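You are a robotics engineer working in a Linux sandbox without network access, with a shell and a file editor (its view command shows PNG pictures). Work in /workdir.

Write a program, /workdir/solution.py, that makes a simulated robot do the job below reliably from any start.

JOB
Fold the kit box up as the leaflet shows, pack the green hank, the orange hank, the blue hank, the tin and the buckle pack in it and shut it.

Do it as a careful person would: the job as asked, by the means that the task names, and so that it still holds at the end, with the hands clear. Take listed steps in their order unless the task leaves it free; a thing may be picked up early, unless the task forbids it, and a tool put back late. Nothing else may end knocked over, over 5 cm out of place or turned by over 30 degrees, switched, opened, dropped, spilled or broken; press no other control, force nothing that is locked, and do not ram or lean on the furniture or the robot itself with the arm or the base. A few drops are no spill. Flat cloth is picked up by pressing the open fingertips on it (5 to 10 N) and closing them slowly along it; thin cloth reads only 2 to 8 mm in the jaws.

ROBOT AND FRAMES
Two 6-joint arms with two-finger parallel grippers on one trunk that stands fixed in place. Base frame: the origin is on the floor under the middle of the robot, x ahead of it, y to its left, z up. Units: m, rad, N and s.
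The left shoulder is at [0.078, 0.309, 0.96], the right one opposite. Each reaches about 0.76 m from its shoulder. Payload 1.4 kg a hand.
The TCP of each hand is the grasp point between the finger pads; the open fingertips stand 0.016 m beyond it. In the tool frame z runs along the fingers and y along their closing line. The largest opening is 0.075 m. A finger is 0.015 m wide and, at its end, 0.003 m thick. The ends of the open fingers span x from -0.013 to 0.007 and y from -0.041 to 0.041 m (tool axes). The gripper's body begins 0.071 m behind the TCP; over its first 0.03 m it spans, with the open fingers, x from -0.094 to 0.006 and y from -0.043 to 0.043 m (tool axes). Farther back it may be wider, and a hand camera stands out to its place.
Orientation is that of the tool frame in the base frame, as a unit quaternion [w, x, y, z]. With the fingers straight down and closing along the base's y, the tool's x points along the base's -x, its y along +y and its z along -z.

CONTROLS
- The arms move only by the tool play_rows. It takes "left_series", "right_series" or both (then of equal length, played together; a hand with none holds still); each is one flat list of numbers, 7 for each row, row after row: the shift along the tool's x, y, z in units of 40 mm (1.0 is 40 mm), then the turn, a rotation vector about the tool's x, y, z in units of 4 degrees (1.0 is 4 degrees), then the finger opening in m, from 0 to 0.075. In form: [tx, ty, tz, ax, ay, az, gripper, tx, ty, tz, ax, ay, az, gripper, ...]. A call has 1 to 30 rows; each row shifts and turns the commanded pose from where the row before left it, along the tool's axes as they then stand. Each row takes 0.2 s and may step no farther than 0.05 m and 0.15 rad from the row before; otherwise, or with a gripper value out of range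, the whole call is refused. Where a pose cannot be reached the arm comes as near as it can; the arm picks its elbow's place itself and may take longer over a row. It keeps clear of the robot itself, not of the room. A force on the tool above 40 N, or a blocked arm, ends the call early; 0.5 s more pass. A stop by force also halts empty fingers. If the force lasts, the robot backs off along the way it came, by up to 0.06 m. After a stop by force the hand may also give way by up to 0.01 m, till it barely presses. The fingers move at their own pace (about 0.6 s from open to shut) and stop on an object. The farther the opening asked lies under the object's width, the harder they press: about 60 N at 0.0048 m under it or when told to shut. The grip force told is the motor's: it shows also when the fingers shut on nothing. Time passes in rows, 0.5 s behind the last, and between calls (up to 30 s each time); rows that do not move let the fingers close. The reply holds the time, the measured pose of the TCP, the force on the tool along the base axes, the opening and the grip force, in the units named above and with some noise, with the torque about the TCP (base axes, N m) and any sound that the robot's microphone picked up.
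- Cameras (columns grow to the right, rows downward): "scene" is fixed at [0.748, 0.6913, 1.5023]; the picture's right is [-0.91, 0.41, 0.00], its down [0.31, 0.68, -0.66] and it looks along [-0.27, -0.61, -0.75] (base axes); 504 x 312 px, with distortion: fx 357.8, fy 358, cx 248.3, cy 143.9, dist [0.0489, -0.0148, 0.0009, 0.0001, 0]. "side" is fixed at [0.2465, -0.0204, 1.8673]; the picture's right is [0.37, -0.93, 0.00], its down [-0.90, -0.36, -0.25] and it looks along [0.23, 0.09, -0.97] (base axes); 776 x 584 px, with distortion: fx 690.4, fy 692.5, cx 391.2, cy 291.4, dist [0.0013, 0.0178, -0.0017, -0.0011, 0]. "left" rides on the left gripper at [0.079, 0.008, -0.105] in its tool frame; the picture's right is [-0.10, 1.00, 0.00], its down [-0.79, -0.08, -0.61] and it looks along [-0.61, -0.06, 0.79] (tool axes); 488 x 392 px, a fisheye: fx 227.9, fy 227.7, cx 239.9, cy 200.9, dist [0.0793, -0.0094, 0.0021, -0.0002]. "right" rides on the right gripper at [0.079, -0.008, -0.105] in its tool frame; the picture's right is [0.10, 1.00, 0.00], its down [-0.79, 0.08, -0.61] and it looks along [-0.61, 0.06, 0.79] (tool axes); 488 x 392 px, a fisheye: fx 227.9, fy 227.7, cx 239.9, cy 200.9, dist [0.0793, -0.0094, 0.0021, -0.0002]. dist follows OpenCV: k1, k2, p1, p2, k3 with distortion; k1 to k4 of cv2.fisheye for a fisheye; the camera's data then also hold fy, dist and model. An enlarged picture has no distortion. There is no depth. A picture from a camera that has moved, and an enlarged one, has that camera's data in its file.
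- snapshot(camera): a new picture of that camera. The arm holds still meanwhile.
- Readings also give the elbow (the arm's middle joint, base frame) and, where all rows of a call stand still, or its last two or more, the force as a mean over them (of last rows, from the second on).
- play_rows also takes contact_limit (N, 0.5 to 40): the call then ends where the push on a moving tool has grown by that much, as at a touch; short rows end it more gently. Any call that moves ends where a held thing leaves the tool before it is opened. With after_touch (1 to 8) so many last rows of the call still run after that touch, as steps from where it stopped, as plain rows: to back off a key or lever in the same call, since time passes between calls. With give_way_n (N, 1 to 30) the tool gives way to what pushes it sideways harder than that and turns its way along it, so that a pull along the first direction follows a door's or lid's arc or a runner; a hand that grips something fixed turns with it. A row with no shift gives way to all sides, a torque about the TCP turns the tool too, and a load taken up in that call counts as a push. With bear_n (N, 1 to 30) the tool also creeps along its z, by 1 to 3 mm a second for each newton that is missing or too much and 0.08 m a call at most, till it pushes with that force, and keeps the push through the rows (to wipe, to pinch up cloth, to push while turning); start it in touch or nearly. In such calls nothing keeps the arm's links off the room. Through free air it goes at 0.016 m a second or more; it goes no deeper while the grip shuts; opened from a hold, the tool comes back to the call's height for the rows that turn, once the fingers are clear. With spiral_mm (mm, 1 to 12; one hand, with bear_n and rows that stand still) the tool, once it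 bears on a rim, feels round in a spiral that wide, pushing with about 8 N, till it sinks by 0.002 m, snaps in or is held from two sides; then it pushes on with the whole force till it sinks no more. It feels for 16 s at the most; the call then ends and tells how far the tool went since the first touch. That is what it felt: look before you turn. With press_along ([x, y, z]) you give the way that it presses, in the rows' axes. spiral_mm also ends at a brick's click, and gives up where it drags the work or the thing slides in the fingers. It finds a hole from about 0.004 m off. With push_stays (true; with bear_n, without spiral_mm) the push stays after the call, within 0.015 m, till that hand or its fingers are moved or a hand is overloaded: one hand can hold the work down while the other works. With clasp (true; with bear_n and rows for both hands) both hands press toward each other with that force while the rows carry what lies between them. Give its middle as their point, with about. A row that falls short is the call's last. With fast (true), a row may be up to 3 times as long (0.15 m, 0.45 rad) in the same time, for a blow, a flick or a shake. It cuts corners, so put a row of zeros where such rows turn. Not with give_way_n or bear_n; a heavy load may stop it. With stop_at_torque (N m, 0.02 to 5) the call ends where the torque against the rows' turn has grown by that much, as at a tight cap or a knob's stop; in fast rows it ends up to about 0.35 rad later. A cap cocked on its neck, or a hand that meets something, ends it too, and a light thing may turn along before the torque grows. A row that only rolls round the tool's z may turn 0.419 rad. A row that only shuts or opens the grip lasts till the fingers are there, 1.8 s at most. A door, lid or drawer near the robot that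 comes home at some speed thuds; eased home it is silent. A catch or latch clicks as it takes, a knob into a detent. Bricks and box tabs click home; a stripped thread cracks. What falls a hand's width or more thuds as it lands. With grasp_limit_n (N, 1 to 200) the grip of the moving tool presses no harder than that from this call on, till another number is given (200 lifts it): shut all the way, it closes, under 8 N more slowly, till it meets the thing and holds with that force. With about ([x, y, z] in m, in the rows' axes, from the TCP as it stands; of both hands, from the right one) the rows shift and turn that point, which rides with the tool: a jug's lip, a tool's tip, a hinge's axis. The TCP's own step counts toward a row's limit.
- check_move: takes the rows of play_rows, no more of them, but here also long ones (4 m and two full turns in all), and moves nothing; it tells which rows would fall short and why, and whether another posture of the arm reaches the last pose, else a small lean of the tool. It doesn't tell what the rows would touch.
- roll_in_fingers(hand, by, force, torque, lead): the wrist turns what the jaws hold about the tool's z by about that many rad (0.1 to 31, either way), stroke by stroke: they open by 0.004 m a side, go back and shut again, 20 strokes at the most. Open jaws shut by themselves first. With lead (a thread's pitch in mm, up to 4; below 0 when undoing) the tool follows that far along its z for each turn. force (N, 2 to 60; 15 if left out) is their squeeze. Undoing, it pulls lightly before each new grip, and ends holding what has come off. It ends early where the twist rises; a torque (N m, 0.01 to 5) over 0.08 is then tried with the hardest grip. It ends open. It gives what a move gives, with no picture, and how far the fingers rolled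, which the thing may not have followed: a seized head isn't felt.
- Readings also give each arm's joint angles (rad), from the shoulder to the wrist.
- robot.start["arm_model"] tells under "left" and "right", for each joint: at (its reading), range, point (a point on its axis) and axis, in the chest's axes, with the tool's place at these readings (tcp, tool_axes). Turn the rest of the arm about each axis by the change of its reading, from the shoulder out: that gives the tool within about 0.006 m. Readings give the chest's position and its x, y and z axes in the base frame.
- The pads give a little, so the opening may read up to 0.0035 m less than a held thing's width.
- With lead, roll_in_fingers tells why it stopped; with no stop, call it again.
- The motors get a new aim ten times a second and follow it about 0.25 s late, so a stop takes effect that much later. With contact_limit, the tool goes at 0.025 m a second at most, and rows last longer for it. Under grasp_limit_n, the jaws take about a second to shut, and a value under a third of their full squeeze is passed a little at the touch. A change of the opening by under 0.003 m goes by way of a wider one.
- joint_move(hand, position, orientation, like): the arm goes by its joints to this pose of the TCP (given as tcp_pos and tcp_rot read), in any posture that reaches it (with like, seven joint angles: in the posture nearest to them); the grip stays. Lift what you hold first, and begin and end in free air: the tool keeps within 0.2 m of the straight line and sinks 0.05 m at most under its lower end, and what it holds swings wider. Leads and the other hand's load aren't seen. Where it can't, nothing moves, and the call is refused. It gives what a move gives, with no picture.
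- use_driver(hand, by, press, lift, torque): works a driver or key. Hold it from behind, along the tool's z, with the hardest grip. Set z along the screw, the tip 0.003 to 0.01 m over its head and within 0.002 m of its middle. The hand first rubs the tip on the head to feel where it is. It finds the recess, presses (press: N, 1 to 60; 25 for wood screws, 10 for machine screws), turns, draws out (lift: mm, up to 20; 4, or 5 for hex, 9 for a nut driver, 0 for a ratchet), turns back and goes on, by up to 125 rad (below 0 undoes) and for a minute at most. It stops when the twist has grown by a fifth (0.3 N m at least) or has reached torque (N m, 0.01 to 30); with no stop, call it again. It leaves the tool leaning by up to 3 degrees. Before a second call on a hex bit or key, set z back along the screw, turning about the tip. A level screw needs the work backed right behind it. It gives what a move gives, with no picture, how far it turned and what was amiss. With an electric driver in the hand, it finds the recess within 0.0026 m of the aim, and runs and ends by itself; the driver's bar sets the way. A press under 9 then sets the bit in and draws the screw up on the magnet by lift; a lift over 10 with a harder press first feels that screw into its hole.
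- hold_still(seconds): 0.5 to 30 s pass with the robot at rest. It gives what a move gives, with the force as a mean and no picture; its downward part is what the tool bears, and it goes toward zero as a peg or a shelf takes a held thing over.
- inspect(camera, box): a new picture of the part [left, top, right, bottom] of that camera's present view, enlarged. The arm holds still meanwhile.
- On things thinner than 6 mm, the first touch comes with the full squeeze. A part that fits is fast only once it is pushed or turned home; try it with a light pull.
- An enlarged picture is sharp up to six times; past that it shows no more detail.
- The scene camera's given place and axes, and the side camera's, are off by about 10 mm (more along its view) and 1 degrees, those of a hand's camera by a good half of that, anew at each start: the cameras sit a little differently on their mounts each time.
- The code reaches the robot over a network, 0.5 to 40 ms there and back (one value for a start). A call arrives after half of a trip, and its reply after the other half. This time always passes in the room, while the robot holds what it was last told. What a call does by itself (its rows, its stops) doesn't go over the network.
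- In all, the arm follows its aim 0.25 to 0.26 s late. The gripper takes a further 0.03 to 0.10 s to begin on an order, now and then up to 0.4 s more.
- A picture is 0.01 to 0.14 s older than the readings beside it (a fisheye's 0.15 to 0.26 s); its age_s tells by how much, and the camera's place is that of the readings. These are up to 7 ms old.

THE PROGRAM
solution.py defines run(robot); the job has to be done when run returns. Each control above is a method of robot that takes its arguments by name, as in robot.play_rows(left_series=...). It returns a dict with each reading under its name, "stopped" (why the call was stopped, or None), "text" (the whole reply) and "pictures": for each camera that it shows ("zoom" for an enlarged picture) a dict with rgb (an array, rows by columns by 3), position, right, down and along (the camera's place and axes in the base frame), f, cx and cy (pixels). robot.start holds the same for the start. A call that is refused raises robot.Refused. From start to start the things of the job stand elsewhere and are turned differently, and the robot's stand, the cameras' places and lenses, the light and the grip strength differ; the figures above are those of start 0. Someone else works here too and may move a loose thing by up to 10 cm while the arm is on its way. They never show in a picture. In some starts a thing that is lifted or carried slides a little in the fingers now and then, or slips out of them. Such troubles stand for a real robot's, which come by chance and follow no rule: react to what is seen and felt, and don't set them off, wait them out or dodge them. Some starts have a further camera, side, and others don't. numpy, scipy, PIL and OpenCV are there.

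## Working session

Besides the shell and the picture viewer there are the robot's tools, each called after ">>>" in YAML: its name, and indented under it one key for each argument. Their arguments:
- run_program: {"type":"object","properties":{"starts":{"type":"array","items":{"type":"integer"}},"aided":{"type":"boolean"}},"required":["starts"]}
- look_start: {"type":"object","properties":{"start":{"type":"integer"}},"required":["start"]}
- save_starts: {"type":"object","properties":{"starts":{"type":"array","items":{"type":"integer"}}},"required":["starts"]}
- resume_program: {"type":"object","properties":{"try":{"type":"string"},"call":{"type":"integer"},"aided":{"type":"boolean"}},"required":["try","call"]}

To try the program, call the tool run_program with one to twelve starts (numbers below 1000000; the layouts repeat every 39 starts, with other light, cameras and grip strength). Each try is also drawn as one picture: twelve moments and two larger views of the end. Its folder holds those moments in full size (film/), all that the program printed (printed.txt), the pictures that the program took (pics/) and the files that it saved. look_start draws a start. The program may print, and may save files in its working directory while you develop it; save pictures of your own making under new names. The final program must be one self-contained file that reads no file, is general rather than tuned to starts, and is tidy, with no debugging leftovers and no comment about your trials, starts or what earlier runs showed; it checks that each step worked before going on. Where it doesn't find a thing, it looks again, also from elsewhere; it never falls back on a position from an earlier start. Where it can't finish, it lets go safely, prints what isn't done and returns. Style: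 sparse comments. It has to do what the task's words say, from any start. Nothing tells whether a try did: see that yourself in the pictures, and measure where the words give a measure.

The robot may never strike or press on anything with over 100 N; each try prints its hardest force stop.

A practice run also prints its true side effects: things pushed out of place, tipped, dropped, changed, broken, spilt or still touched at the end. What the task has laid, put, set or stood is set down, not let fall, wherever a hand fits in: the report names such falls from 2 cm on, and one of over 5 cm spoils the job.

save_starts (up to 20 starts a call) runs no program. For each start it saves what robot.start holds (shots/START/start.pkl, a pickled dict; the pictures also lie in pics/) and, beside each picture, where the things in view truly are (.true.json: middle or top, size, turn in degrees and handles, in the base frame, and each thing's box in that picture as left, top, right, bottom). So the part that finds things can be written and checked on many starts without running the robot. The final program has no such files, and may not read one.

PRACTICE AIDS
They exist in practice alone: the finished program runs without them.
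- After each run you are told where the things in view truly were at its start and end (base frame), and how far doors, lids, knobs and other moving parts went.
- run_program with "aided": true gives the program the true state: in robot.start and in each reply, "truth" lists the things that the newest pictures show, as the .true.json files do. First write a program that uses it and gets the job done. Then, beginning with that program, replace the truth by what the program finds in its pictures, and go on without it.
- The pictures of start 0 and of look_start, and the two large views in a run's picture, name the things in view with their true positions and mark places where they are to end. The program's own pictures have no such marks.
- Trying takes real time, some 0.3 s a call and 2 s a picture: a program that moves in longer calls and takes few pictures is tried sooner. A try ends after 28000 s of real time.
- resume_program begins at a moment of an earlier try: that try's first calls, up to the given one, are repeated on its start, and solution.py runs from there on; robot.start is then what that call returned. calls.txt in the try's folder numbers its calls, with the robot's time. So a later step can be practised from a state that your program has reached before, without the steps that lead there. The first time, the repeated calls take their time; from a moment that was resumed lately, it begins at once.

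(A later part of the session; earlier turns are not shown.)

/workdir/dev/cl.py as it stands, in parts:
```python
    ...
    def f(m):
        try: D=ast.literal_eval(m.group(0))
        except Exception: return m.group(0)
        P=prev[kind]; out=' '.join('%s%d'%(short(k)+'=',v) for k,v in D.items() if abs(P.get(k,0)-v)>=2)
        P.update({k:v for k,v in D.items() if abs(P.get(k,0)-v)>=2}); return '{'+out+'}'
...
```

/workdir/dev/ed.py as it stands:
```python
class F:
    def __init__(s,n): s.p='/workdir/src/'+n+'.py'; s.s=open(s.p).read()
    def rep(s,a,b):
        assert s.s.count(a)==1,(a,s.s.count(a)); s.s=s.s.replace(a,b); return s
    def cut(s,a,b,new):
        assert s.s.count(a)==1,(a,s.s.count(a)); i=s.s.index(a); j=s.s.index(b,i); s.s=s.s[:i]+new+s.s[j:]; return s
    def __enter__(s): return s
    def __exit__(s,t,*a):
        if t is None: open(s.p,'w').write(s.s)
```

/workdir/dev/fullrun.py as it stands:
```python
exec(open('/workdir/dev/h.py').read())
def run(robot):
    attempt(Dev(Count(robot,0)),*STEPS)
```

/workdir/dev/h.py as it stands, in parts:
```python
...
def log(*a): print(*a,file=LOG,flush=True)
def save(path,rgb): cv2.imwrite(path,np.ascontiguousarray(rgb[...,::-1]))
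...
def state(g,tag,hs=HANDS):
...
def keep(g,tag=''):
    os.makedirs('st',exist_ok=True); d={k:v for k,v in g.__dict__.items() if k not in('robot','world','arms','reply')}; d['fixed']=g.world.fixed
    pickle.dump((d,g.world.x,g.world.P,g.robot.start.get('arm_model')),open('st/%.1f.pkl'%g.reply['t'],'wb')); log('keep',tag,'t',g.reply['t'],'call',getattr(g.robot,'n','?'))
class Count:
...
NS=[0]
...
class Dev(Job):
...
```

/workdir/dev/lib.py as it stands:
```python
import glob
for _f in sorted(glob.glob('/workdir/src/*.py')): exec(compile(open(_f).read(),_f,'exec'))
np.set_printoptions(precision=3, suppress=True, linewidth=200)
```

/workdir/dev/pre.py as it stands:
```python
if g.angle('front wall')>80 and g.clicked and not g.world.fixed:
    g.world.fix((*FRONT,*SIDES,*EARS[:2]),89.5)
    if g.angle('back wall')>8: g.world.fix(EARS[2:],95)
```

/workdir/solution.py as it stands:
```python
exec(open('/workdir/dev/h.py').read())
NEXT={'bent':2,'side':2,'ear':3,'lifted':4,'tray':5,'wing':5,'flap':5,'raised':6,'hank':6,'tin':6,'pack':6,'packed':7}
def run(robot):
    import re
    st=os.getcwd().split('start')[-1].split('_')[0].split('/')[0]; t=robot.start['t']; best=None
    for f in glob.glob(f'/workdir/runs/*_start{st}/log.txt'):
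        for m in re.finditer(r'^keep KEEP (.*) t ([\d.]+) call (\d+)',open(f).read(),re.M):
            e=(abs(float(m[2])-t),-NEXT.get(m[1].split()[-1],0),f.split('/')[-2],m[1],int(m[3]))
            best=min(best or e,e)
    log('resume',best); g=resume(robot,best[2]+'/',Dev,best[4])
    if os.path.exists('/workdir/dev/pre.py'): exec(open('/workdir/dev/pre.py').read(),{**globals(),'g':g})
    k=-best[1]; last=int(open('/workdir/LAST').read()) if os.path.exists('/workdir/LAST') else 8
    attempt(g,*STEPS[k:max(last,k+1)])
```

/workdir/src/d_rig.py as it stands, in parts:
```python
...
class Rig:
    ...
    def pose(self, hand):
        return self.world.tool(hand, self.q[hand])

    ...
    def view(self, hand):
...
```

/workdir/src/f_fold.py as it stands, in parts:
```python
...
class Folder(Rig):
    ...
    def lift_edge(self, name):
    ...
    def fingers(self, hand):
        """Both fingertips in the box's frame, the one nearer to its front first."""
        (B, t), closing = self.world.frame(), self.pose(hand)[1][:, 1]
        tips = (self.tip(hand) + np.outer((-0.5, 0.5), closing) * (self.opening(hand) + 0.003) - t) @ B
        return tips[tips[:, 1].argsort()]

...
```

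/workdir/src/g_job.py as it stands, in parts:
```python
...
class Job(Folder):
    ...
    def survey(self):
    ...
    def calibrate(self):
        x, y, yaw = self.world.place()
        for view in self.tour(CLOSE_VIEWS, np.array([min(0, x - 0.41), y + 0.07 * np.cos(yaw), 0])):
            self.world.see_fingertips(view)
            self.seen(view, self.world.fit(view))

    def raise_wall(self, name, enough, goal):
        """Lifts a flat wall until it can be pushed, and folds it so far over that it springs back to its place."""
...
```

```bash
cd /workdir; for d in 099_start8 100_start8; do echo $d; python3 dev/cl.py $d/ | cut -c1-280 | head -50; done
```

```text
099_start8
/workdir/runs/099_start8/
resume (0.8000000000000114, -4, '096_start8', 'lifted', 227)
from /workdir/runs/096_start8//st/368.3.pkl 369.1
 look 1 right 0.72 {F=39 T=6 I=27 Ls=86 Lfe=95 Lbe=96 Rs=86 Rfe=95 Rbe=101} [407 -33 1]
roll right (-55, 1, 0, 55) 1.53
376 roll R tip -56 -65 40 miss 1 -2 -5 F -4 -8 14 w 36.2 g 6 {Lfe=101 T=18 I=95 Lbe=95 F=91 Ls=86 Rbe=96 Rfe=100} @406,-0.036,1,0
378 pinch R tip -55 -79 26 miss -0 1 -2 F -2 0 5 w 8.3 g 43 {Lfe=90 I=123 T=55 Ls=88 Rfe=90} @406,-0.036,1,0
384 press 28 R tip -63 -80 22 miss 8 2 -4 F -2 -1 30 w 8.8 g 14 {T=62 I=118} @406,-0.036,1,0
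386 open R tip -63 -83 20 miss 8 5 -2 F -1 -2 29 w 18.0 g 0 heard: click, click {T=88 I=92} @406,-0.036,1,0
decide [(2.81)]
 look 2 right 0.95 {F=89 T=89 I=89 Ls=90 Lfe=89 Rs=90 Rfe=89 Rbe=99} [407 -34 1]
391 rolled R tip 11 -108 122 miss 0 -1 2 F -2 -0 1 w 74.6 g 0 {} @406,-0.036,1,0
391 KEEP tray L tip -51 22 -2 miss 5 -6 5 F -1 2 21 w 0.0 g 45 R tip 11 -108 122 miss 0 -1 2 F -2 -0 1 w 74.6 g 0 {} @406,-0.036,1,0
ALL DONE
398 end L tip -66 355 215 miss -0 1 -1 F 1 -0 -1 w 19.9 g 0 R tip -80 -284 215 miss 1 -1 -1 F 3 1 2 w 74.6 g 0 {} @406,-0.036,1,0
100_start8
/workdir/runs/100_start8/
resume (0.5, -7, '096_start8', 'packed', 507)
from /workdir/runs/096_start8//st/847.0.pkl 847.5
lid right 0.14 0 0.2 0
 look 1 left 1.00 {F=90 T=90 I=90 B=20 flap=55 Ls=89 Lfe=90 Lbe=95 Lw=91 Rs=89 Rfe=90 Rbe=95 Rw=101} [406 -34 -3]
854 hold L tip -1 341 113 miss 1 -4 2 F -3 -1 -1 w 0.0 g 44 R tip -2 -81 52 miss 2 1 5 F 2 -3 19 w 0.0 g 43 {T=86 F=90 I=93 flap=56 Lfe=91 Rfe=91 Ls=89 Rs=89} @407,-0.036,-4,0
861 pushed L tip 1 35 95 miss -1 7 -3 F 2 0 5 w 0.0 g 44 R tip -2 -81 52 miss 2 1 5 F 2 -4 19 w 0.0 g 43 {lid=49 B=90 Rw=101} @407,-0.036,-4,0
863 opened [0.033 0.093 0.102 0.058] L tip 0 68 76 miss -0 10 -0 F 5 -2 2 w 74.9 g 0 R tip -2 -81 52 miss 2 1 5 F 2 -4 19 w 0.0 g 43 {lid=54 Lbe=94} @407,-0.036,-4,0
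867 lower 156 [0.028 0.078 0.085 0.039] L tip -3 56 59 miss 3 -1 5 F -3 3 4 w 66.1 g 0 R tip -0 -141 103 miss 0 1 2 F -1 1 -2 w 0.0 g 43 {lid=67 Rbe=96} @407,-0.036,-4,0
 look 3 right 0.96 {B=90 lid=68} [407 -33 -3]
871 in 157 147.2 L tip -4 52 59 miss 4 3 4 F -5 8 2 w 66.3 g 1 R tip -2 -66 82 miss 2 -3 -0 F -2 -6 2 w 0.0 g 43 {flap=104} @407,-0.037,-4,0
873 down 168 142.9 L tip -3 48 55 miss 3 4 2 F -5 7 4 w 66.2 g 1 R tip -2 -63 55 miss 2 -3 2 F 1 -5 1 w 0.0 g 43 {flap=118 lid=78} @407,-0.039,-4,0
876 tucked 182 L tip -2 53 44 miss 2 -1 9 F -3 2 6 w 66.2 g 1 R tip -2 -76 55 miss 2 1 8 F 4 2 -3 w 0.0 g 43 {B=88 flap=85 lid=95 Lbe=90 Rbe=90} @407,-0.039,-4,0
878 pressed 183.4 L tip -2 54 45 miss 2 -3 3 F -4 2 12 w 66.3 g 1 R tip 1 -141 106 miss -1 1 -1 F -0 0 -2 w 0.0 g 44 {Lw=90} @407,-0.039,-4,0
decide [(2.66), (0.98), (2.18)]
 look 4 right 0.93 {B=87 lid=90 flap=89 Lw=89 Rw=89} [409 -37 -4]
886 done L tip -96 352 217 miss -0 -1 -2 F 3 0 2 w 66.0 g 0 R tip 1 -137 106 miss -2 1 -1 F -1 0 -2 w 0.0 g 43 {} @407,-0.039,-4,0
ALL DONE
890 end L tip -96 352 216 miss -0 -1 -2 F 3 -0 2 w 66.0 g 0 R tip -56 -287 214 miss -0 -0 0 F 3 0 1 w 0.0 g 43 {} @407,-0.039,-4,0
```

```bash
cd /workdir; python3 - <<'E'
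import sys; sys.path.insert(0,'/workdir/dev')
from ed import F
with F('f_fold') as f:
    f.rep('at(-66, 57, (force, -1))','at(-68, 57, (force - 1, -1))')
    f.rep('(max(138, end), 189)','(max(135, end), 189)')
    f.rep('((138,), (153, 3.5, 6), (180, 10))','((135, 3), (153, 3.5, 6), (180, 10))')
E
cp dev/fullrun.py solution.py
```

```text
(no output)
```

>>> run_program:
  starts: [117,141,142,149]
  aided: true

```text
start 117: the program ran to its end; ended at 723 s after 479 calls; force stops 1, the hardest at 40 N; side effects: none; picture: runs/101_start117/film.png
truly, at the start (base frame, m): kit box middle [0.477, -0.028, 0.741], turned 5.0 degrees; green hank middle [0.458, -0.31, 0.75], turned 135.0 degrees; kit box inside top [0.477, -0.026, 0.743], turned 5.0 degrees; orange hank middle [0.44, -0.417, 0.75], turned 129.0 degrees; blue hank middle [0.595, 0.379, 0.75], turned 136.0 degrees; tin middle [0.575, -0.369, 0.749], turned -84.0 degrees; buckle pack middle [0.365, 0.397, 0.749], turned -157.0 degrees; kit box left lid wing middle [0.342, 0.176, 0.741], turned to 0.0 degrees (shut 90.0, open 0.0); kit box left back ear middle [0.34, 0.068, 0.741], turned to 0.0 degrees (shut 90.0, open 0.0); kit box left front ear middle [0.359, -0.146, 0.741], turned to -0.0 degrees (shut 90.0, open 0.0); kit box lid middle [0.459, 0.182, 0.741], turned to 0.0 degrees (shut 90.0, open 0.0); kit box inner wall middle [0.492, -0.195, 0.741], turned to -0.0 degrees (shut 90.0, open 0.0); kit box back wall middle [0.468, 0.08, 0.741], turned to -0.0 degrees (shut 90.0, open 0.0); kit box wall top middle [0.489, -0.166, 0.741], turned to -0.0 degrees (shut 90.0, open 0.0); kit box left side middle [0.349, -0.039, 0.741], turned to 0.0 degrees (shut 90.0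, open 0.0); kit box front wall middle [0.486, -0.136, 0.741], turned to -0.0 degrees (shut 90.0, open 0.0)
truly, at the end (base frame, m): kit box middle [0.403, -0.049, 0.741], turned 2.0 degrees; green hank middle [0.332, -0.052, 0.753], turned -87.0 degrees; kit box inside top [0.403, -0.047, 0.743], turned 2.0 degrees; orange hank middle [0.374, -0.047, 0.753], turned -89.0 degrees; blue hank middle [0.407, -0.048, 0.753], turned 83.0 degrees; tin middle [0.462, -0.075, 0.752], turned 9.0 degrees; buckle pack middle [0.463, -0.018, 0.752], turned -179.0 degrees; kit box wall top middle [0.405, -0.127, 0.795], turned to 86.6 degrees (shut 90.0, open 0.0); kit box left front ear middle [0.333, -0.129, 0.768], turned to 89.6 degrees (shut 90.0, open 0.0); cord end fuser plug middle [0.38, 0.553, 0.83], turned 180.0 degrees; kit box front wall middle [0.405, -0.131, 0.768], turned to 89.5 degrees (shut 90.0, open 0.0); kit box inner wall middle [0.405, -0.123, 0.769], turned to 92.6 degrees (shut 90.0, open 0.0); kit box lid flap middle [0.405, -0.119, 0.767], turned to 86.1 degrees (shut 90.0, open 0.0); kit box left side middle [0.302, -0.052, 0.768], turned to 89.9 degrees (shut 90.0, open 0.0); kit box left lid wing middle [0.306, -0.047, 0.771], turned to 90.7 degrees (shut 90.0, open 0.0); kit box lid middle [0.403, -0.042, 0.792], turned to 93.7 degrees (shut 90.0, open 0.0)
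truly, parts that move: kit box left lid wing turns from 90 (shut) to 0 (open) degrees: 0 at the start, 0 to 172 on the way, 90.7 at the end; kit box left back ear turns from 90 (shut) to 0 (open) degrees: 0 at the start, -24.7 to 172 on the way, 94.7 at the end; kit box left front ear turns from 90 (shut) to 0 (open) degrees: -0 at the start, -24.4 to 172 on the way, 89.6 at the end; kit box lid turns from 90 (shut) to 0 (open) degrees: 0 at the start, -7 to 93.7 on the way, 93.7 at the end; kit box inner wall turns from 90 (shut) to 0 (open) degrees: -0 at the start, -0.2 to 124.3 on the way, 92.6 at the end; kit box back wall turns from 90 (shut) to 0 (open) degrees: -0 at the start, -0.5 to 90.6 on the way, 88.4 at the end; kit box wall top turns from 90 (shut) to 0 (open) degrees: -0 at the start, -0 to 87.8 on the way, 86.6 at the end; kit box left side turns from 90 (shut) to 0 (open) degrees: 0 at the start, 0 to 146.8 on the way, 89.9 at the end

start 141: the program ran to its end; ended at 129 s after 95 calls; force stops 0; side effects: none; picture: runs/101_start141/film.png
truly, at the start (base frame, m): kit box middle [0.303, -0.057, 0.741], turned -21.0 degrees; green hank middle [0.255, -0.397, 0.75], turned -1.0 degrees; kit box inside top [0.304, -0.055, 0.743], turned -21.0 degrees; orange hank middle [0.346, -0.339, 0.75], turned 85.0 degrees; blue hank middle [0.271, 0.328, 0.75], turned -105.0 degrees; tin middle [0.427, -0.459, 0.749], turned -76.0 degrees; buckle pack middle [0.53, 0.322, 0.749], turned 40.0 degrees; kit box back wall middle [0.343, 0.044, 0.741], turned to -0.0 degrees (shut 90.0, open 0.0); kit box lid middle [0.381, 0.14, 0.741], turned to 0.0 degrees (shut 90.0, open 0.0); kit box left back ear middle [0.224, 0.09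, 0.741], turned to 0.0 degrees (shut 90.0, open 0.0); kit box left lid wing middle [0.273, 0.186, 0.741], turned to 0.0 degrees (shut 90.0, open 0.0); kit box left side middle [0.184, -0.01, 0.741], turned to 0.0 degrees (shut 90.0, open 0.0); kit box right back ear middle [0.462, -0.004, 0.741], turned to 0.0 degrees (shut 90.0, open 0.0); kit box right lid wing middle [0.491, 0.1, 0.741], turned to 0.0 degrees (shut 90.0, open 0.0); kit box front wall middle [0.264, -0.158, 0.741], turned to -0.0 degrees (shut 90.0, open 0.0); kit box wall top middle [0.253, -0.185, 0.741], turned to -0.0 degrees (shut 90.0, open 0.0)
truly, at the end (base frame, m): kit box middle [0.302, -0.061, 0.742], turned -21.0 degrees; green hank middle [0.255, -0.397, 0.75], turned -1.0 degrees; kit box inside top [0.303, -0.059, 0.743], turned -21.0 degrees; orange hank middle [0.346, -0.339, 0.75], turned 85.0 degrees; blue hank middle [0.271, 0.328, 0.75], turned -105.0 degrees; tin middle [0.427, -0.459, 0.749], turned -76.0 degrees; buckle pack middle [0.53, 0.322, 0.749], turned 40.0 degrees; kit box inner wall middle [0.242, -0.215, 0.752], turned to 15.4 degrees (shut 90.0, open 0.0); kit box right front ear middle [0.382, -0.208, 0.742], turned to 0.0 degrees (shut 90.0, open 0.0); kit box lid flap middle [0.415, 0.228, 0.742], turned to 0.0 degrees (shut 90.0, open 0.0); kit box wall top middle [0.252, -0.189, 0.742], turned to 7.4 degrees (shut 90.0, open 0.0); kit box left lid wing middle [0.271, 0.182, 0.741], turned to 0.0 degrees (shut 90.0, open 0.0); kit box front wall middle [0.263, -0.162, 0.742], turned to -1.0 degrees (shut 90.0, open 0.0); cord end fuser plug middle [0.23, 0.553, 0.83], turned 180.0 degrees; kit box lid middle [0.379, 0.136, 0.741], turned to 0.2 degrees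 (shut 90.0, open 0.0); kit box right side middle [0.421, -0.107, 0.742], turned to 0.0 degrees (shut 90.0, open 0.0)
truly, parts that move: kit box back wall turns from 90 (shut) to 0 (open) degrees: -0 at the start, -0 to -0 on the way, -0 at the end; kit box lid turns from 90 (shut) to 0 (open) degrees: 0 at the start, 0 to 0.2 on the way, 0.2 at the end; kit box left back ear turns from 90 (shut) to 0 (open) degrees: 0 at the start, 0 to 0 on the way, 0 at the end; kit box left lid wing turns from 90 (shut) to 0 (open) degrees: 0 at the start, 0 to 0 on the way, 0 at the end; kit box left side turns from 90 (shut) to 0 (open) degrees: 0 at the start, 0 to 0 on the way, -0 at the end; kit box right back ear turns from 90 (shut) to 0 (open) degrees: 0 at the start, 0 to 0 on the way, 0 at the end; kit box right lid wing turns from 90 (shut) to 0 (open) degrees: 0 at the start, 0 to 0 on the way, 0 at the end; kit box front wall turns from 90 (shut) to 0 (open) degrees: -0 at the start, -2.7 to -0 on the way, -1 at the end

start 142: the program ran to its end; ended at 765 s after 523 calls; force stops 0; side effects: none; picture: runs/101_start142/film.png
truly, at the start (base frame, m): kit box middle [0.495, -0.087, 0.741], turned 22.0 degrees; green hank middle [0.608, -0.353, 0.75], turned -115.0 degrees; kit box inside top [0.494, -0.085, 0.743], turned 22.0 degrees; orange hank middle [0.391, -0.342, 0.75], turned -80.0 degrees; blue hank middle [0.488, 0.341, 0.75], turned 159.0 degrees; tin middle [0.508, -0.373, 0.749], turned 98.0 degrees; buckle pack middle [0.633, 0.281, 0.749], turned 81.0 degrees; cord end fuser plug middle [0.38, 0.553, 0.83], turned 180.0 degrees; charging pad plug middle [0.1, 0.553, 0.83], turned 180.0 degrees; kit box left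 side middle [0.376, -0.135, 0.741], turned to 0.0 degrees (shut 90.0, open 0.0); kit box left front ear middle [0.416, -0.234, 0.741], turned to -0.0 degrees (shut 90.0, open 0.0); kit box left back ear middle [0.336, -0.035, 0.741], turned to 0.0 degrees (shut 90.0, open 0.0); cord end fuser cord middle [0.379, 0.641, 0.76]; kit box lid flap middle [0.38, 0.201, 0.741], turned to 0.0 degrees (shut 90.0, open 0.0); kit box front wall middle [0.535, -0.188, 0.741], turned to -0.0 degrees (shut 90.0, open 0.0); kit box left lid wing middle [0.306, 0.069, 0.741], turned to 0.0 degrees (shut 90.0, open 0.0)
truly, at the end (base frame, m): kit box middle [0.429, -0.073, 0.741], turned -3.0 degrees; green hank middle [0.356, -0.071, 0.753], turned -91.0 degrees; kit box inside top [0.429, -0.072, 0.743], turned -3.0 degrees; orange hank middle [0.397, -0.074, 0.753], turned -91.0 degrees; blue hank middle [0.436, -0.074, 0.753], turned 83.0 degrees; tin middle [0.483, -0.103, 0.752], turned -114.0 degrees; buckle pack middle [0.492, -0.044, 0.752], turned 3.0 degrees; kit box wall top middle [0.425, -0.152, 0.795], turned to 84.7 degrees (shut 90.0, open 0.0); kit box left front ear middle [0.353, -0.148, 0.768], turned to 89.6 degrees (shut 90.0, open 0.0); kit box front wall middle [0.425, -0.155, 0.768], turned to 89.5 degrees (shut 90.0, open 0.0); kit box inner wall middle [0.425, -0.148, 0.769], turned to 94.5 degrees (shut 90.0, open 0.0); kit box lid flap middle [0.425, -0.144, 0.773], turned to 87.7 degrees (shut 90.0, open 0.0); cord end fuser plug middle [0.38, 0.553, 0.83], turned 180.0 degrees; kit box lid middle [0.429, -0.066, 0.795], turned to 92.1 degrees (shut 90.0, open 0.0); kit box left lid wing middle [0.332, -0.065, 0.774], turned to 90.2 degrees (shut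 90.0, open 0.0); kit box left side middle [0.327, -0.069, 0.768], turned to 89.3 degrees (shut 90.0, open 0.0)
truly, parts that move: kit box left side turns from 90 (shut) to 0 (open) degrees: 0 at the start, 0 to 161.7 on the way, 89.3 at the end; kit box left front ear turns from 90 (shut) to 0 (open) degrees: -0 at the start, -75.6 to 172 on the way, 89.6 at the end; kit box left back ear turns from 90 (shut) to 0 (open) degrees: 0 at the start, -75.9 to 172 on the way, 89.6 at the end; kit box lid flap turns from 90 (shut) to 0 (open) degrees: 0 at the start, 0 to 122.7 on the way, 87.7 at the end; kit box front wall turns from 90 (shut) to 0 (open) degrees: -0 at the start, -2.3 to 90.8 on the way, 89.5 at the end; kit box left lid wing turns from 90 (shut) to 0 (open) degrees: 0 at the start, 0 to 172 on the way, 90.2 at the end; kit box lid turns from 90 (shut) to 0 (open) degrees: 0 at the start, -5.7 to 92.1 on the way, 92.1 at the end; kit box inner wall turns from 90 (shut) to 0 (open) degrees: -0 at the start, -0 to 123.3 on the way, 94.5 at the end

start 149: the program ran to its end; ended at 861 s after 567 calls; force stops 1, the hardest at 40 N; side effects: none; picture: runs/101_start149/film.png
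truly, at the start (base frame, m): kit box middle [0.503, 0.058, 0.741], turned -178.0 degrees; green hank middle [0.45, -0.37, 0.75], turned -122.0 degrees; kit box inside top [0.503, 0.056, 0.743], turned -178.0 degrees; orange hank middle [0.549, -0.488, 0.75], turned 168.0 degrees; blue hank middle [0.374, 0.252, 0.75], turned -97.0 degrees; tin middle [0.591, -0.414, 0.749], turned 74.0 degrees; buckle pack middle [0.643, 0.319, 0.749], turned 69.0 degrees; charging pad plug middle [0.15, 0.553, 0.83], turned 180.0 degrees; cord end fuser plug middle [0.43, 0.553, 0.83], turned 180.0 degrees; kit box right lid wing middle [0.394, -0.161, 0.741], turned to 0.0 degrees (shut 90.0, open 0.0); kit box right back ear middle [0.379, -0.054, 0.741], turned to 0.0 degrees (shut 90.0, open 0.0); cord end fuser cord middle [0.429, 0.641, 0.76]; kit box right front ear middle [0.371, 0.161, 0.741], turned to -0.0 degrees (shut 90.0, open 0.0); kit box lid middle [0.511, -0.153, 0.741], turned to 0.0 degrees (shut 90.0, open 0.0); kit box inner wall middle [0.497, 0.226, 0.741], turned to -0.0 degrees (shut 90.0, open 0.0); kit box lid flap middle [0.515, -0.251, 0.741], turned to 0.0 degrees (shut 90.0, open 0.0)
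truly, at the end (base frame, m): kit box middle [0.453, 0.081, 0.741], turned 180.0 degrees; green hank middle [0.448, 0.081, 0.753], turned -95.0 degrees; kit box inside top [0.453, 0.08, 0.743], turned 180.0 degrees; orange hank middle [0.478, 0.086, 0.753], turned -94.0 degrees; blue hank middle [0.516, 0.087, 0.753], turned -90.0 degrees; tin middle [0.395, 0.119, 0.752], turned 163.0 degrees; buckle pack middle [0.399, 0.055, 0.752], turned 0.0 degrees; kit box wall top middle [0.453, 0.16, 0.795], turned to 85.3 degrees (shut 90.0, open 0.0); kit box front wall middle [0.453, 0.163, 0.768], turned to 89.5 degrees (shut 90.0, open 0.0); kit box inner wall middle [0.453, 0.156, 0.769], turned to 93.9 degrees (shut 90.0, open 0.0); kit box lid flap middle [0.453, 0.152, 0.766], turned to 85.1 degrees (shut 90.0, open 0.0); cord end fuser plug middle [0.43, 0.553, 0.83], turned 180.0 degrees; kit box right side middle [0.351, 0.082, 0.768], turned to 89.7 degrees (shut 90.0, open 0.0); kit box right lid wing middle [0.356, 0.077, 0.771], turned to 90.6 degrees (shut 90.0, open 0.0); kit box lid middle [0.453, 0.074, 0.791], turned to 94.7 degrees (shut 90.0, open 0.0); charging pad plug middle [0.15, 0.553, 0.83], turned 180.0 degrees
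truly, parts that move: kit box right lid wing turns from 90 (shut) to 0 (open) degrees: 0 at the start, 0 to 172 on the way, 90.6 at the end; kit box right back ear turns from 90 (shut) to 0 (open) degrees: 0 at the start, -74 to 172 on the way, 89.7 at the end; kit box right front ear turns from 90 (shut) to 0 (open) degrees: -0 at the start, -74 to 172 on the way, 89.6 at the end; kit box lid turns from 90 (shut) to 0 (open) degrees: 0 at the start, -5 to 94.7 on the way, 94.7 at the end; kit box inner wall turns from 90 (shut) to 0 (open) degrees: -0 at the start, -0 to 123 on the way, 93.9 at the end; kit box lid flap turns from 90 (shut) to 0 (open) degrees: 0 at the start, 0 to 120.5 on the way, 85.1 at the end; kit box wall top turns from 90 (shut) to 0 (open) degrees: -0 at the start, -0 to 87 on the way, 85.3 at the end; kit box front wall turns from 90 (shut) to 0 (open) degrees: -0 at the start, -2.1 to 90.7 on the way, 89.5 at the end
```

```bash
cd /workdir; python3 dev/sm.py 101
```

```text
101_start117 bent[sss]53#45 rs[Sssso]132#96 ls[sso]182#126 lfe[tw]209#144 rfe[tw]232#162 lbe[tw]268#186 rbe[tw]298#207 lifte[oSoL]367#250 tray[R]393#267 lw[sso]439#294 rw[ssSo]495#328 flap[sso]539#355 raise[U]560#367 gh[p]585#383 oh[p]608#398 bh[p]630#414 tin[p]651#428 bp[p]673#443 packe[]674#447 <stop@705  row 3 (left hand):  40 N > <ALL DONE@718> D end 723 

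101_start141 <GAVE UP could not bend the inner wall@127> sssssssss end 128 

101_start142 bent[sss]54#45 rs[SSssoo]145#103 ls[soo]204#141 lfe[tw]232#161 rfe[tw]256#179 lbe[tw]292#203 rbe[tw]323#224 lifte[L]346#236 tray[R]375#254 lw[Ssso]438#294 rw[sso]485#322 flap[sso]530#350 <stop@548 WHY ['left hand out of reach, approached as far as the arm can: row 5 > <stop@550 WHY ['left hand out of reach, approached as far as the arm can: row 5 > <TROUBLE raise the lid an arm fell short of its aim@550> <stop@550 WHY ['left hand out of reach, approached as far as the arm can: row 5 > raise[wU]587#395 gh[p]611#412 oh[p]631#427 bh[p]652#442 tin[p]675#458 bp[p]696#473 packe[]697#477 <ALL DONE@762> D end 765 

101_start149 bent[ssss]66#53 <stop@76  row 16 (right hand): the arm was blocked (hand on something outside)> <TROUBLE raise the left side no way to reach the left side@91> ls[SSsso]157#111 <TROUBLE raise the right side no way to reach the right side@157> <stop@179  row 9 (left hand):  40 N > rs[Sssoo]245#167 lfe[tw]282#191 rfe[tw]309#211 lbe[tw]346#235 rbe[tw]373#253 lifte[L]395#265 <TROUBLE close the front wall no way to reach the front wall with both hands@395> tray[SR]446#293 lw[ssso]504#328 <TROUBLE raise the right wing no way to reach the right wing@504> <TROUBLE raise the right wing no way to reach the right wing@517> <stop@565  row 11 (left hand): the arm was blocked (hand on something outside)> <TROUBLE raise the right wing stopped in row 11 (left hand): the arm was blocked (hand on something outside); t@565> rw[SSssssSo]641#418 flap[sso]686#445 raise[U]707#457 gh[p]732#474 oh[p]755#489 bh[p]774#503 tin[p]795#517 bp[p]818#533 packe[]819#537 <ALL DONE@858> D end 861 
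```

```bash
cd /workdir; python3 dev/cl.py 101_start141/ | cut -c1-250 | head -70
```

```text
/workdir/runs/101_start141/
spot green hank 1.0 [ 0.255 -0.401] -3
spot orange hank 0.93 [ 0.347 -0.343] 84
spot blue hank 0.96 [0.281 0.329] 75
spot buckle pack 0.95 [0.541 0.319] 42
spot tin 0.84 [ 0.427 -0.463] 0
table [ 0.169 -0.537 0.9  0.462] leaflet [ 0.612 -0.027] 12 home [ 0.41 -0.06  6.336] [('gree', 1.0, 0.255, -0.401), ('oran', 0.93, 0.347, -0.343), ('blue', 0.96, 0.281, 0.329), ('buck', 0.95, 0.541, 0.319), ('tin', 0.84, 0.427, -
 stroke wall top flip -1 lean -20 tilt 34 along 0 pin 9.5 shut 7.1
24 gripped R tip -0 -162 1 miss 0 3 0 F -1 -4 25 w 65.8 g 14 {} @303,-0.058,-21,0
 look 7 right 0.88 {T=5 I=5} [310 -57 338]
30 after R tip 2 -164 82 miss -1 1 0 F 3 0 -1 w 75.1 g 0 {I=2 T=7} @303,-0.056,-21,0
 stroke inner wall flip -1 lean -20 tilt 41 along 0 pin 3.0 shut 4.0
36 gripped R tip -1 -168 1 miss 1 2 1 F -1 -3 24 w 54.8 g 11 {} @302,-0.059,-21,0
 look 9 right 0.92 {I=14} [310 -62 338]
42 after R tip -0 -171 83 miss -0 -0 0 F 1 2 -1 w 74.8 g 0 {I=9} @302,-0.059,-21,0
 stroke inner wall flip -1 lean -20 tilt 34 along 0 pin 3.0 shut 4.0
48 gripped R tip -1 -166 3 miss 0 1 1 F 1 -0 24 w 52.9 g 15 {T=4 F=-2} @302,-0.059,-21,0
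55 after R tip 2 -175 83 miss -2 0 -0 F -0 -1 -2 w 74.3 g 0 {T=7} @302,-0.059,-21,0
 stroke inner wall flip -1 lean -20 tilt 34 along 0 pin 3.0 shut 4.0
60 gripped R tip -2 -167 3 miss 1 1 1 F -0 -3 24 w 51.4 g 12 {I=11 T=3} @302,-0.06,-21,0
 look 13 right 0.94 {I=16} [310 -61 338]
67 after R tip 2 -174 83 miss -2 -1 0 F 1 -1 -2 w 74.7 g 0 {T=8} @302,-0.059,-21,0
 stroke inner wall flip -1 lean -20 tilt 34 along 0 pin 3.0 shut 4.0
72 gripped R tip -1 -166 3 miss 1 1 1 F 0 -2 25 w 52.9 g 15 {T=5} @302,-0.06,-21,0
79 after R tip 3 -173 83 miss -2 -1 -0 F 0 0 -1 w 74.2 g 0 {T=7} @302,-0.06,-21,0
 stroke inner wall flip -1 lean -20 tilt 34 along 0 pin 3.0 shut 4.0
84 gripped R tip -1 -166 3 miss 1 1 1 F -2 -3 25 w 52.5 g 15 {T=4} @302,-0.06,-21,0
 look 17 right 0.93 {T=3 I=18} [309 -61 338]
91 after R tip 3 -173 81 miss -2 -2 2 F 1 -1 -2 w 74.8 g 0 {I=13 T=7} @302,-0.06,-21,0
 stroke inner wall flip -1 lean -20 tilt 34 along 0 pin 3.0 shut 4.0
96 gripped R tip -1 -165 3 miss 1 1 1 F -1 -2 25 w 52.5 g 15 {T=5} @302,-0.06,-21,0
103 after R tip 4 -176 84 miss -4 2 -1 F 1 -1 -2 w 75.1 g 0 {T=7} @302,-0.06,-21,0
 stroke inner wall flip -1 lean -20 tilt 34 along 0 pin 3.0 shut 4.0
108 gripped R tip 1 -167 3 miss -1 2 1 F -0 -2 25 w 51.2 g 14 {T=3} @302,-0.061,-21,0
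 look 21 right 0.94 {I=20} [309 -62 338]
115 after R tip 2 -174 82 miss -1 -1 1 F -0 -1 -2 w 74.9 g 0 {I=15 T=8} @302,-0.061,-21,0
 stroke inner wall flip -1 lean -20 tilt 34 along 0 pin 3.0 shut 4.0
120 gripped R tip -1 -165 3 miss 1 1 1 F -1 -4 25 w 51.9 g 15 {T=5} @302,-0.061,-21,0
127 after R tip 2 -173 83 miss -3 -2 -1 F -2 -2 -1 w 74.9 g 0 {T=7} @302,-0.061,-21,0
GAVE UP could not bend the inner wall
128 end L tip -126 361 215 miss 3 1 -1 F 0 0 -0 w 75.0 g 0 R tip 120 -231 214 miss -0 1 1 F 2 1 0 w 74.9 g 0 {} @302,-0.061,-21,0
```

```bash
cd /workdir; python3 dev/cl.py 101_start142/ 525 590 | cut -c1-300 | head -40; python3 dev/cl.py 101_start142/ 700 770 | cut -c1-260 | head -40; grep WHY runs/101_start142/log.txt | cut -c1-500
```

```text
/workdir/runs/101_start142/
528 over 95 L tip -3 285 34 miss 3 6 -4 F 0 4 0 w 0.2 g 41 R tip -6 162 -3 miss 6 -1 6 F 3 3 18 w 0.0 g 28 {flap=100} @425,-0.069,-1,0
 look 99 left 0.97 {flap=57} [411 -69 -2]
530 after L tip -0 340 59 miss 0 -0 -0 F 1 1 -2 w 0.2 g 42 {flap=57} @425,-0.069,-1,0
530 KEEP flap L tip -0 340 59 miss 0 -0 -0 F 1 1 -2 w 0.2 g 42 R tip -6 162 -3 miss 6 -1 6 F 2 3 19 w 0.0 g 29 {} @425,-0.069,-1,0
gauge left back ear 48 46
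left back ear left (-1, 18, -10)
548 ear L tip -98 36 25 miss -1 1 -3 F -0 0 2 w 12.5 g 14 {Lbe=172} @425,-0.069,-1,0
WHY ['left hand out of reach, approached as far as the arm can: row 5 (row 5: the arm would meet the other arm; short by 0.009 m and 0.0 rad)']
stopped an arm fell short of its aim
550 stop L tip -94 96 47 miss 0 0 -0 F -3 3 -2 w 49.3 g 3 R tip -1 13 -1 miss 1 -1 4 F -1 0 18 w 0.0 g 28 {Lbe=95} @425,-0.068,-2,0
WHY ['left hand out of reach, approached as far as the arm can: row 5 (row 5: the arm would meet the other arm; short by 0.03 m and 0.017 rad)']
TROUBLE raise the lid an arm fell short of its aim
WHY ['left hand out of reach, approached as far as the arm can: row 5 (row 5: the arm would meet the other arm; short by 0.029 m and 0.017 rad)']
detour ['left', 'right']
 look 104 right 0.96 {Lbe=48 Rbe=100} [411 -69 -2]
 look 105 right 0.79 {Lbe=51} [411 -68 -2]
gauge left back ear 93 31
 look 107 left 0.99 {Lbe=93} [411 -71 -2]
left back ear left (-1, 0, -10)
raise left (-1, 1, -25)
585 up L tip -97 135 138 miss 3 -18 6 F -4 7 -7 w 2.3 g 34 R tip -4 -20 2 miss 4 -1 1 F -0 -1 22 w 0.1 g 38 {Lw=91 lid=-6} @426,-0.067,-2,1
 look 109 left 0.80 {B=20} [413 -67 -2]
587 KEEP raised L tip -96 201 148 miss 1 1 -1 F -1 -1 -2 w 40.4 g 0 R tip -6 -23 1 miss 4 -0 2 F 0 -0 20 w 0.1 g 38 {} @426,-0.067,-2,0
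pack green hank right 1.52 (0, 1, -15, 0, 0, -12) 0.06 ((-66, 0), 90, 1, np.int64(-15), 0)
spot green hank 0.99 [ 0.595 -0.354] 63
/workdir/runs/101_start142/
706 hold L tip 0 336 117 miss 0 -1 -1 F -4 -1 -0 w 0.1 g 42 R tip -1 -79 52 miss 1 -1 5 F 3 -2 18 w 0.2 g 42 {} @425,-0.069,-3,0
712 pushed L tip 2 34 100 miss -2 10 -6 F 1 0 4 w 0.1 g 42 R tip -1 -78 52 miss 1 -2 5 F 2 -2 18 w 0.2 g 41 {lid=47 B=91} @425,-0.069,-3,0
714 opened [0.035 0.097 0.105 0.062] L tip -1 70 80 miss 1 9 -2 F 5 -2 1 w 75.1 g 0 R tip -1 -78 52 miss 1 -2 5 F 1 -1 17 w 0.2 g 42 {lid=49} @425,-0.069,-3,0
719 lower 154 [0.028 0.08 0.085 0.041] L tip -4 56 61 miss 4 -1 3 F -4 3 4 w 66.2 g 0 R tip -0 -141 104 miss 0 1 1 F 0 1 -2 w 0.2 g 41 {lid=64} @425,-0.07,-3,0
 look 125 right 0.92 {B=91 lid=63 flap=55} [409 -70 -3]
722 in 156 145.1 L tip -4 52 60 miss 4 4 3 F -2 7 2 w 66.3 g 1 R tip -2 -65 86 miss 2 -3 2 F 1 -4 3 w 0.2 g 42 {flap=106 lid=66} @425,-0.07,-3,0
725 down 168 142.8 L tip -4 46 55 miss 4 6 2 F -4 8 5 w 66.2 g 1 R tip -2 -65 55 miss 2 -3 2 F 2 -4 2 w 0.2 g 42 {flap=118 lid=78} @425,-0.073,-3,0
727 tucked 172 L tip -4 50 55 miss 4 1 -2 F -4 5 9 w 66.2 g 0 R tip -1 -76 56 miss 1 1 7 F 0 2 -3 w 0.2 g 42 {flap=101 F=89 lid=80} @425,-0.073,-3,0
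730 pressed 173.5 L tip -4 50 55 miss 4 1 -7 F -4 4 14 w 66.3 g 1 R tip 1 -140 105 miss -1 -0 0 F 1 1 -2 w 0.2 g 41 {flap=96} @425,-0.073,-3,0
732 lower 166 [0.03 0.068 0.088 0.03 ] L tip -6 59 49 miss 6 -3 15 F 4 -3 -2 w 66.2 g 0 R tip 1 -140 105 miss -1 -0 0 F 1 1 -2 w 0.2 g 41 {B=87 lid=83 Lbe=90 Rbe=90 flap=93} @424,-0.072,-3,0
 look 126 right 0.89 {lid=79} [409 -70 -3]
736 in 165 144.5 L tip -8 49 52 miss 8 6 12 F -0 6 -3 w 66.6 g 3 R tip -2 -66 75 miss 2 -4 -3 F -1 -8 2 w 0.2 g 42 {flap=115 lid=80} @423,-0.075,-2,0
737 down 169 139.4 L tip -4 44 53 miss 4 8 4 F -5 9 3 w 66.2 g 1 R tip -1 -64 56 miss 1 -4 1 F 1 -7 3 w 0.2 g 42 {flap=123 lid=83} @426,-0.077,-3,0
739 tucked 172 L tip -4 49 54 miss 4 2 -2 F -4 2 8 w 66.2 g 1 R tip -1 -79 59 miss 1 4 4 F 1 0 -1 w 0.2 g 42 {flap=93} @426,-0.077,-3,0
742 pressed 173.7 L tip -4 49 55 miss 4 2 -6 F -4 3 14 w 66.2 g 1 R tip -0 -138 103 miss 0 -2 2 F -1 0 -2 w 0.2 g 42 {} @426,-0.077,-3,0
744 lower 167 [0.03 0.066 0.088 0.028] L tip -8 59 47 miss 8 -4 17 F 4 -3 -2 w 66.2 g 0 R tip -0 -138 103 miss 0 -2 2 F 0 0 -1 w 0.2 g 42 {} @426,-0.076,-3,0
 look 127 right 0.93 {B=94 lid=76} [409 -71 -3]
748 in 162 145.6 L tip -8 46 55 miss 8 9 9 F -2 9 -1 w 66.4 g 3 R tip -1 -71 80 miss 1 -0 -7 F -0 -13 6 w 0.2 g 41 {} @427,-0.078,-3,0
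750 down 170 145.5 L tip -6 47 52 miss 6 6 5 F -4 12 3 w 66.6 g 3 R tip 1 -67 76 miss -0 -1 -19 F -1 -12 11 w 0.2 g 41 {} @429,-0.073,-3,0
752 tucked 173 L tip -6 51 53 miss 6 -0 -1 F -5 4 7 w 66.4 g 1 R tip 2 -72 76 miss -2 -3 -13 F 1 0 3 w 0.2 g 42 {lid=85} @429,-0.073,-3,0
754 pressed 175.7 L tip -6 52 53 miss 6 -1 -4 F -4 3 13 w 66.5 g 2 R tip 1 -137 104 miss -1 -3 1 F 0 1 -1 w 0.2 g 41 {} @429,-0.073,-3,0
decide [(2.45), (2.45), (2.46)]
 look 128 right 0.98 {B=87 lid=91 flap=57} [413 -75 -3]
762 done L tip -100 390 216 miss 2 0 -1 F 4 -0 2 w 66.0 g 0 R tip -3 -133 105 miss -1 -3 -0 F 1 2 -2 w 0.2 g 42 {flap=88 lid=92 Rw=133} @429,-0.073,-3,0
ALL DONE
765 end L tip -100 390 216 miss 2 0 -1 F 4 -0 1 w 66.0 g 0 R tip -72 -249 216 miss 5 -0 -2 F 2 0 2 w 0.2 g 41 {} @429,-0.073,-3,0
WHY ['left hand out of reach, approached as far as the arm can: row 5 (row 5: the arm would meet the other arm; short by 0.009 m and 0.0 rad)']
WHY ['left hand out of reach, approached as far as the arm can: row 5 (row 5: the arm would meet the other arm; short by 0.03 m and 0.017 rad)']
WHY ['left hand out of reach, approached as far as the arm can: row 5 (row 5: the arm would meet the other arm; short by 0.029 m and 0.017 rad)']
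```

```bash
cd /workdir; python3 - <<'E'
import sys; sys.path.insert(0,'/workdir/dev')
from ed import F
with F('g_job') as f:
    f.rep('SLOTS = {"tin": [(60, -32)], "buckle pack": [(60, 29)]}','SLOTS = {"tin": [(56, -30)], "buckle pack": [(55, 32)]}')
    f.rep('[(-66, 0), (-26, 0), (14, 0)]','[(-64, 4), (-26, 4), (12, 4)]')
    f.rep('self.raise_wall(name, 89, 172)','self.raise_wall(name, 89, 168)')
E
cat > solution.py <<'E'
exec(open('/workdir/dev/h.py').read())
def run(robot):
    g=Dev(Count(robot,0)); g.survey(); g.calibrate(); g.lift_edge('wall top'); g.lift_edge('inner wall'); keep(g,'KEEP probe')
    play=g.play
    def split(paths,**o):
        if o.get('fast') and o.get('grasp_limit_n')==PIN_GRIP:
            (h,rows),=paths.items()
            for a,b in ((0,3),(3,5),(5,8)):
                play({h:rows[a:b]},**o); state(g,'mid %d tilt %.0f'%(b,deg(np.arcsin(abs(g.pose(h)[1][2,1])))),[h]); log('   fingers',(g.fingers(h)*1e3).round(1).ravel())
            peek2(g); play({h:rows[12:]},**o)
        else: play(paths,**o)
    g.play=split
    g.lift_edge('inner wall'); g.lift_edge('inner wall')
def peek2(g):
    NS[0]+=1; save('my/%03d.png'%NS[0],g.view('right')['rgb'])
E
python3 dev/cl.py 101_start149/ 0 180 look | cut -c1-200 | head -40
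```

```text
/workdir/runs/101_start149/
spot green hank 0.97 [ 0.44 -0.378] 57
spot orange hank 0.79 [ 0.538 -0.498] 165
spot blue hank 1.02 [0.374 0.248] 81
spot buckle pack 0.92 [0.646 0.31 ] 69
spot tin 0.88 [ 0.576 -0.422] 0
table [ 0.34 -0.546 0.9  0.459] leaflet [ 0.705 -0.153] -14 home [0.455 0.02 2.985] [('gree', 0.97, 0.44, -0.378), ('oran', 0.79, 0.538, -0.498), ('blue', 1.02, 0.374, 0.248), ('buck', 0.92, 0.646, 0.
 stroke wall top flip 1 lean -20 tilt 34 along 0 pin 9.5 shut 7.1
23 gripped L tip 7 -164 -2 miss -7 5 3 F 1 -1 26 w 65.9 g 10 {} @503,0.061,-178,0
30 after L tip 0 -162 82 miss -0 5 1 F 1 1 -1 w 74.7 g 0 {I=7 T=5} @503,0.059,-178,0
 stroke inner wall flip 1 lean -20 tilt 48 along 0 pin 3.0 shut 4.0
35 gripped L tip 9 -169 -2 miss -9 4 4 F 1 -1 25 w 50.3 g 6 {T=1 F=-2} @503,0.062,-178,0
42 after L tip 3 -174 83 miss -3 2 -0 F -5 2 -3 w 74.7 g 0 {I=17 T=4} @503,0.062,-178,0
 stroke inner wall flip 1 lean -20 tilt 48 along 0 pin 3.0 shut 4.0
47 gripped L tip 7 -166 0 miss -7 1 3 F -1 -0 24 w 49.1 g 11 {T=2} @503,0.063,-178,0
53 after L tip -1 -174 82 miss 1 0 1 F 0 1 -2 w 74.9 g 0 {I=24 T=4} @503,0.063,-178,0
 stroke inner wall flip 1 lean -20 tilt 48 along 0 pin 3.0 shut 4.0
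59 gripped L tip 8 -164 -0 miss -8 0 4 F 1 -1 26 w 47.4 g 10 {T=2} @503,0.063,-178,0
66 after L tip 0 -173 79 miss -0 -0 4 F 1 -0 -3 w 75.2 g 0 {I=35 T=4} @503,0.063,-178,0
66 KEEP bent L tip 0 -173 79 miss -0 -0 4 F 1 -0 -3 w 75.2 g 0 R tip 174 375 215 miss -1 -1 -0 F -1 -0 -0 w 75.1 g 0 {} @503,0.063,-178,0
keep KEEP bent t 65.7 call 53
slide left 1.2256403025841334 (0, -1, 0, 52) [0.455 0.02 2.985]
74 slid L tip 16 -123 28 miss 1 0 -2 F 5 -0 2 w 2.4 g 36 {I=42 T=8 F=1} @466,0.026,173,0
76 placed L tip 3 -195 68 miss -1 1 2 F 1 1 -2 w 59.6 g 0 {I=35} @466,0.026,173,0
WHY ['', 'stopped in row 16 (right hand): the arm was blocked (hand on something outside); the commanded pose is now the measured one']
stopped 
84 stop L tip 169 -282 218 miss -0 0 -0 F 1 -0 1 w 59.6 g 0 R tip -120 55 1 miss -0 -0 -0 F 13 6 4 w 61.9 g 0 {} @464,0.026,173,0
91 after R tip -123 55 15 miss -3 -2 7 F 8 5 2 w 75.0 g 0 {} @462,0.025,173,0
TROUBLE raise the left side no way to reach the left side
slide left 1.3439078592118086 (0, -1, 0, 64) [0.42 0.04 3.142]
103 slid L tip 59 -161 36 miss 3 -8 -5 F -5 -0 5 w 2.3 g 35 {I=51} @427,0.031,-178,0
104 placed L tip 1 -194 80 miss -0 1 -0 F -0 -1 -2 w 75.0 g 0 {I=35} @427,0.031,-178,0
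 stroke left side flip -1 lean -20 tilt 34 along -1 pin 15.0 shut 11.3
112 gripped L tip -119 -56 -3 miss -2 1 4 F -5 -1 21 w 68.9 g 11 {} @429,0.031,-178,0
118 after L tip -123 -57 82 miss 1 3 1 F 0 -0 -2 w 74.9 g 0 {Ls=17 T=4 I=29} @428,0.032,-178,0
 stroke left side flip 1 lean -20 tilt 48 along -1 pin 16.6 shut 12.4
126 gripped L tip -118 -55 2 miss -1 -0 2 F -4 1 22 w 68.0 g 9 {} @429,0.032,-178,0
133 after L tip -128 -53 78 miss -1 -1 5 F 3 -2 -1 w 75.0 g 0 {Ls=25} @422,0.031,-177,0
overfold left side 151 left 0.91 -1 [ 0.259 -0.  -0.966] 1
143 push 137 L tip -72 -54 29 miss 1 -1 -6 F -2 -2 9 w 0.1 g 42 {Lfe=-10 Ls=140 Lbe=-10} @421,0.031,-177,0
```

>>> run_program:
  starts: [141]
  aided: true

```text
start 141: the program ran to its end; ended at 68 s after 60 calls; force stops 0; side effects: none; picture: runs/102_start141/film.png
truly, at the start (base frame, m): kit box middle [0.303, -0.057, 0.741], turned -21.0 degrees; green hank middle [0.255, -0.397, 0.75], turned -1.0 degrees; kit box inside top [0.304, -0.055, 0.743], turned -21.0 degrees; orange hank middle [0.346, -0.339, 0.75], turned 85.0 degrees; blue hank middle [0.271, 0.328, 0.75], turned -105.0 degrees; tin middle [0.427, -0.459, 0.749], turned -76.0 degrees; buckle pack middle [0.53, 0.322, 0.749], turned 40.0 degrees; kit box back wall middle [0.343, 0.044, 0.741], turned to -0.0 degrees (shut 90.0, open 0.0); kit box lid middle [0.381, 0.14, 0.741], turned to 0.0 degrees (shut 90.0, open 0.0); kit box left back ear middle [0.224, 0.09, 0.741], turned to 0.0 degrees (shut 90.0, open 0.0); kit box left lid wing middle [0.273, 0.186, 0.741], turned to 0.0 degrees (shut 90.0, open 0.0); kit box left side middle [0.184, -0.01, 0.741], turned to 0.0 degrees (shut 90.0, open 0.0); kit box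 right back ear middle [0.462, -0.004, 0.741], turned to 0.0 degrees (shut 90.0, open 0.0); kit box right lid wing middle [0.491, 0.1, 0.741], turned to 0.0 degrees (shut 90.0, open 0.0); kit box front wall middle [0.264, -0.158, 0.741], turned to -0.0 degrees (shut 90.0, open 0.0); kit box wall top middle [0.253, -0.185, 0.741], turned to -0.0 degrees (shut 90.0, open 0.0)
truly, at the end (base frame, m): kit box middle [0.302, -0.059, 0.742], turned -21.0 degrees; green hank middle [0.255, -0.397, 0.75], turned -1.0 degrees; kit box inside top [0.302, -0.058, 0.743], turned -21.0 degrees; orange hank middle [0.346, -0.339, 0.75], turned 85.0 degrees; blue hank middle [0.271, 0.328, 0.75], turned -105.0 degrees; tin middle [0.427, -0.459, 0.749], turned -76.0 degrees; buckle pack middle [0.53, 0.322, 0.749], turned 40.0 degrees; kit box inner wall middle [0.241, -0.214, 0.751], turned to 11.0 degrees (shut 90.0, open 0.0); kit box wall top middle [0.251, -0.188, 0.742], turned to 8.1 degrees (shut 90.0, open 0.0); kit box front wall middle [0.262, -0.16, 0.742], turned to -0.8 degrees (shut 90.0, open 0.0); kit box right front ear middle [0.381, -0.206, 0.742], turned to 0.0 degrees (shut 90.0, open 0.0); kit box left front ear middle [0.143, -0.113, 0.742], turned to 0.0 degrees (shut 90.0, open 0.0); kit box right side middle [0.421, -0.106, 0.742], turned to 0.0 degrees (shut 90.0, open 0.0); kit box left side middle [0.182, -0.013, 0.742], turned to -0.0 degrees (shut 90.0, open 0.0); kit box lid flap middle [0.415, 0.229, 0.742], turned to 0.0 degrees (shut 90.0, open 0.0); kit box left lid wing middle [0.271, 0.183, 0.741], turned to 0.0 degrees (shut 90.0, open 0.0)
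truly, parts that move: kit box back wall turns from 90 (shut) to 0 (open) degrees: -0 at the start, -0 to -0 on the way, 0 at the end; kit box lid turns from 90 (shut) to 0 (open) degrees: 0 at the start, 0 to 0 on the way, 0 at the end; kit box left back ear turns from 90 (shut) to 0 (open) degrees: 0 at the start, 0 to 0 on the way, 0 at the end; kit box left lid wing turns from 90 (shut) to 0 (open) degrees: 0 at the start, 0 to 0 on the way, 0 at the end; kit box left side turns from 90 (shut) to 0 (open) degrees: 0 at the start, 0 to 0 on the way, -0 at the end; kit box right back ear turns from 90 (shut) to 0 (open) degrees: 0 at the start, 0 to 0 on the way, 0 at the end; kit box right lid wing turns from 90 (shut) to 0 (open) degrees: 0 at the start, 0 to 0 on the way, 0 at the end; kit box front wall turns from 90 (shut) to 0 (open) degrees: -0 at the start, -2.3 to -0 on the way, -0.8 at the end
```

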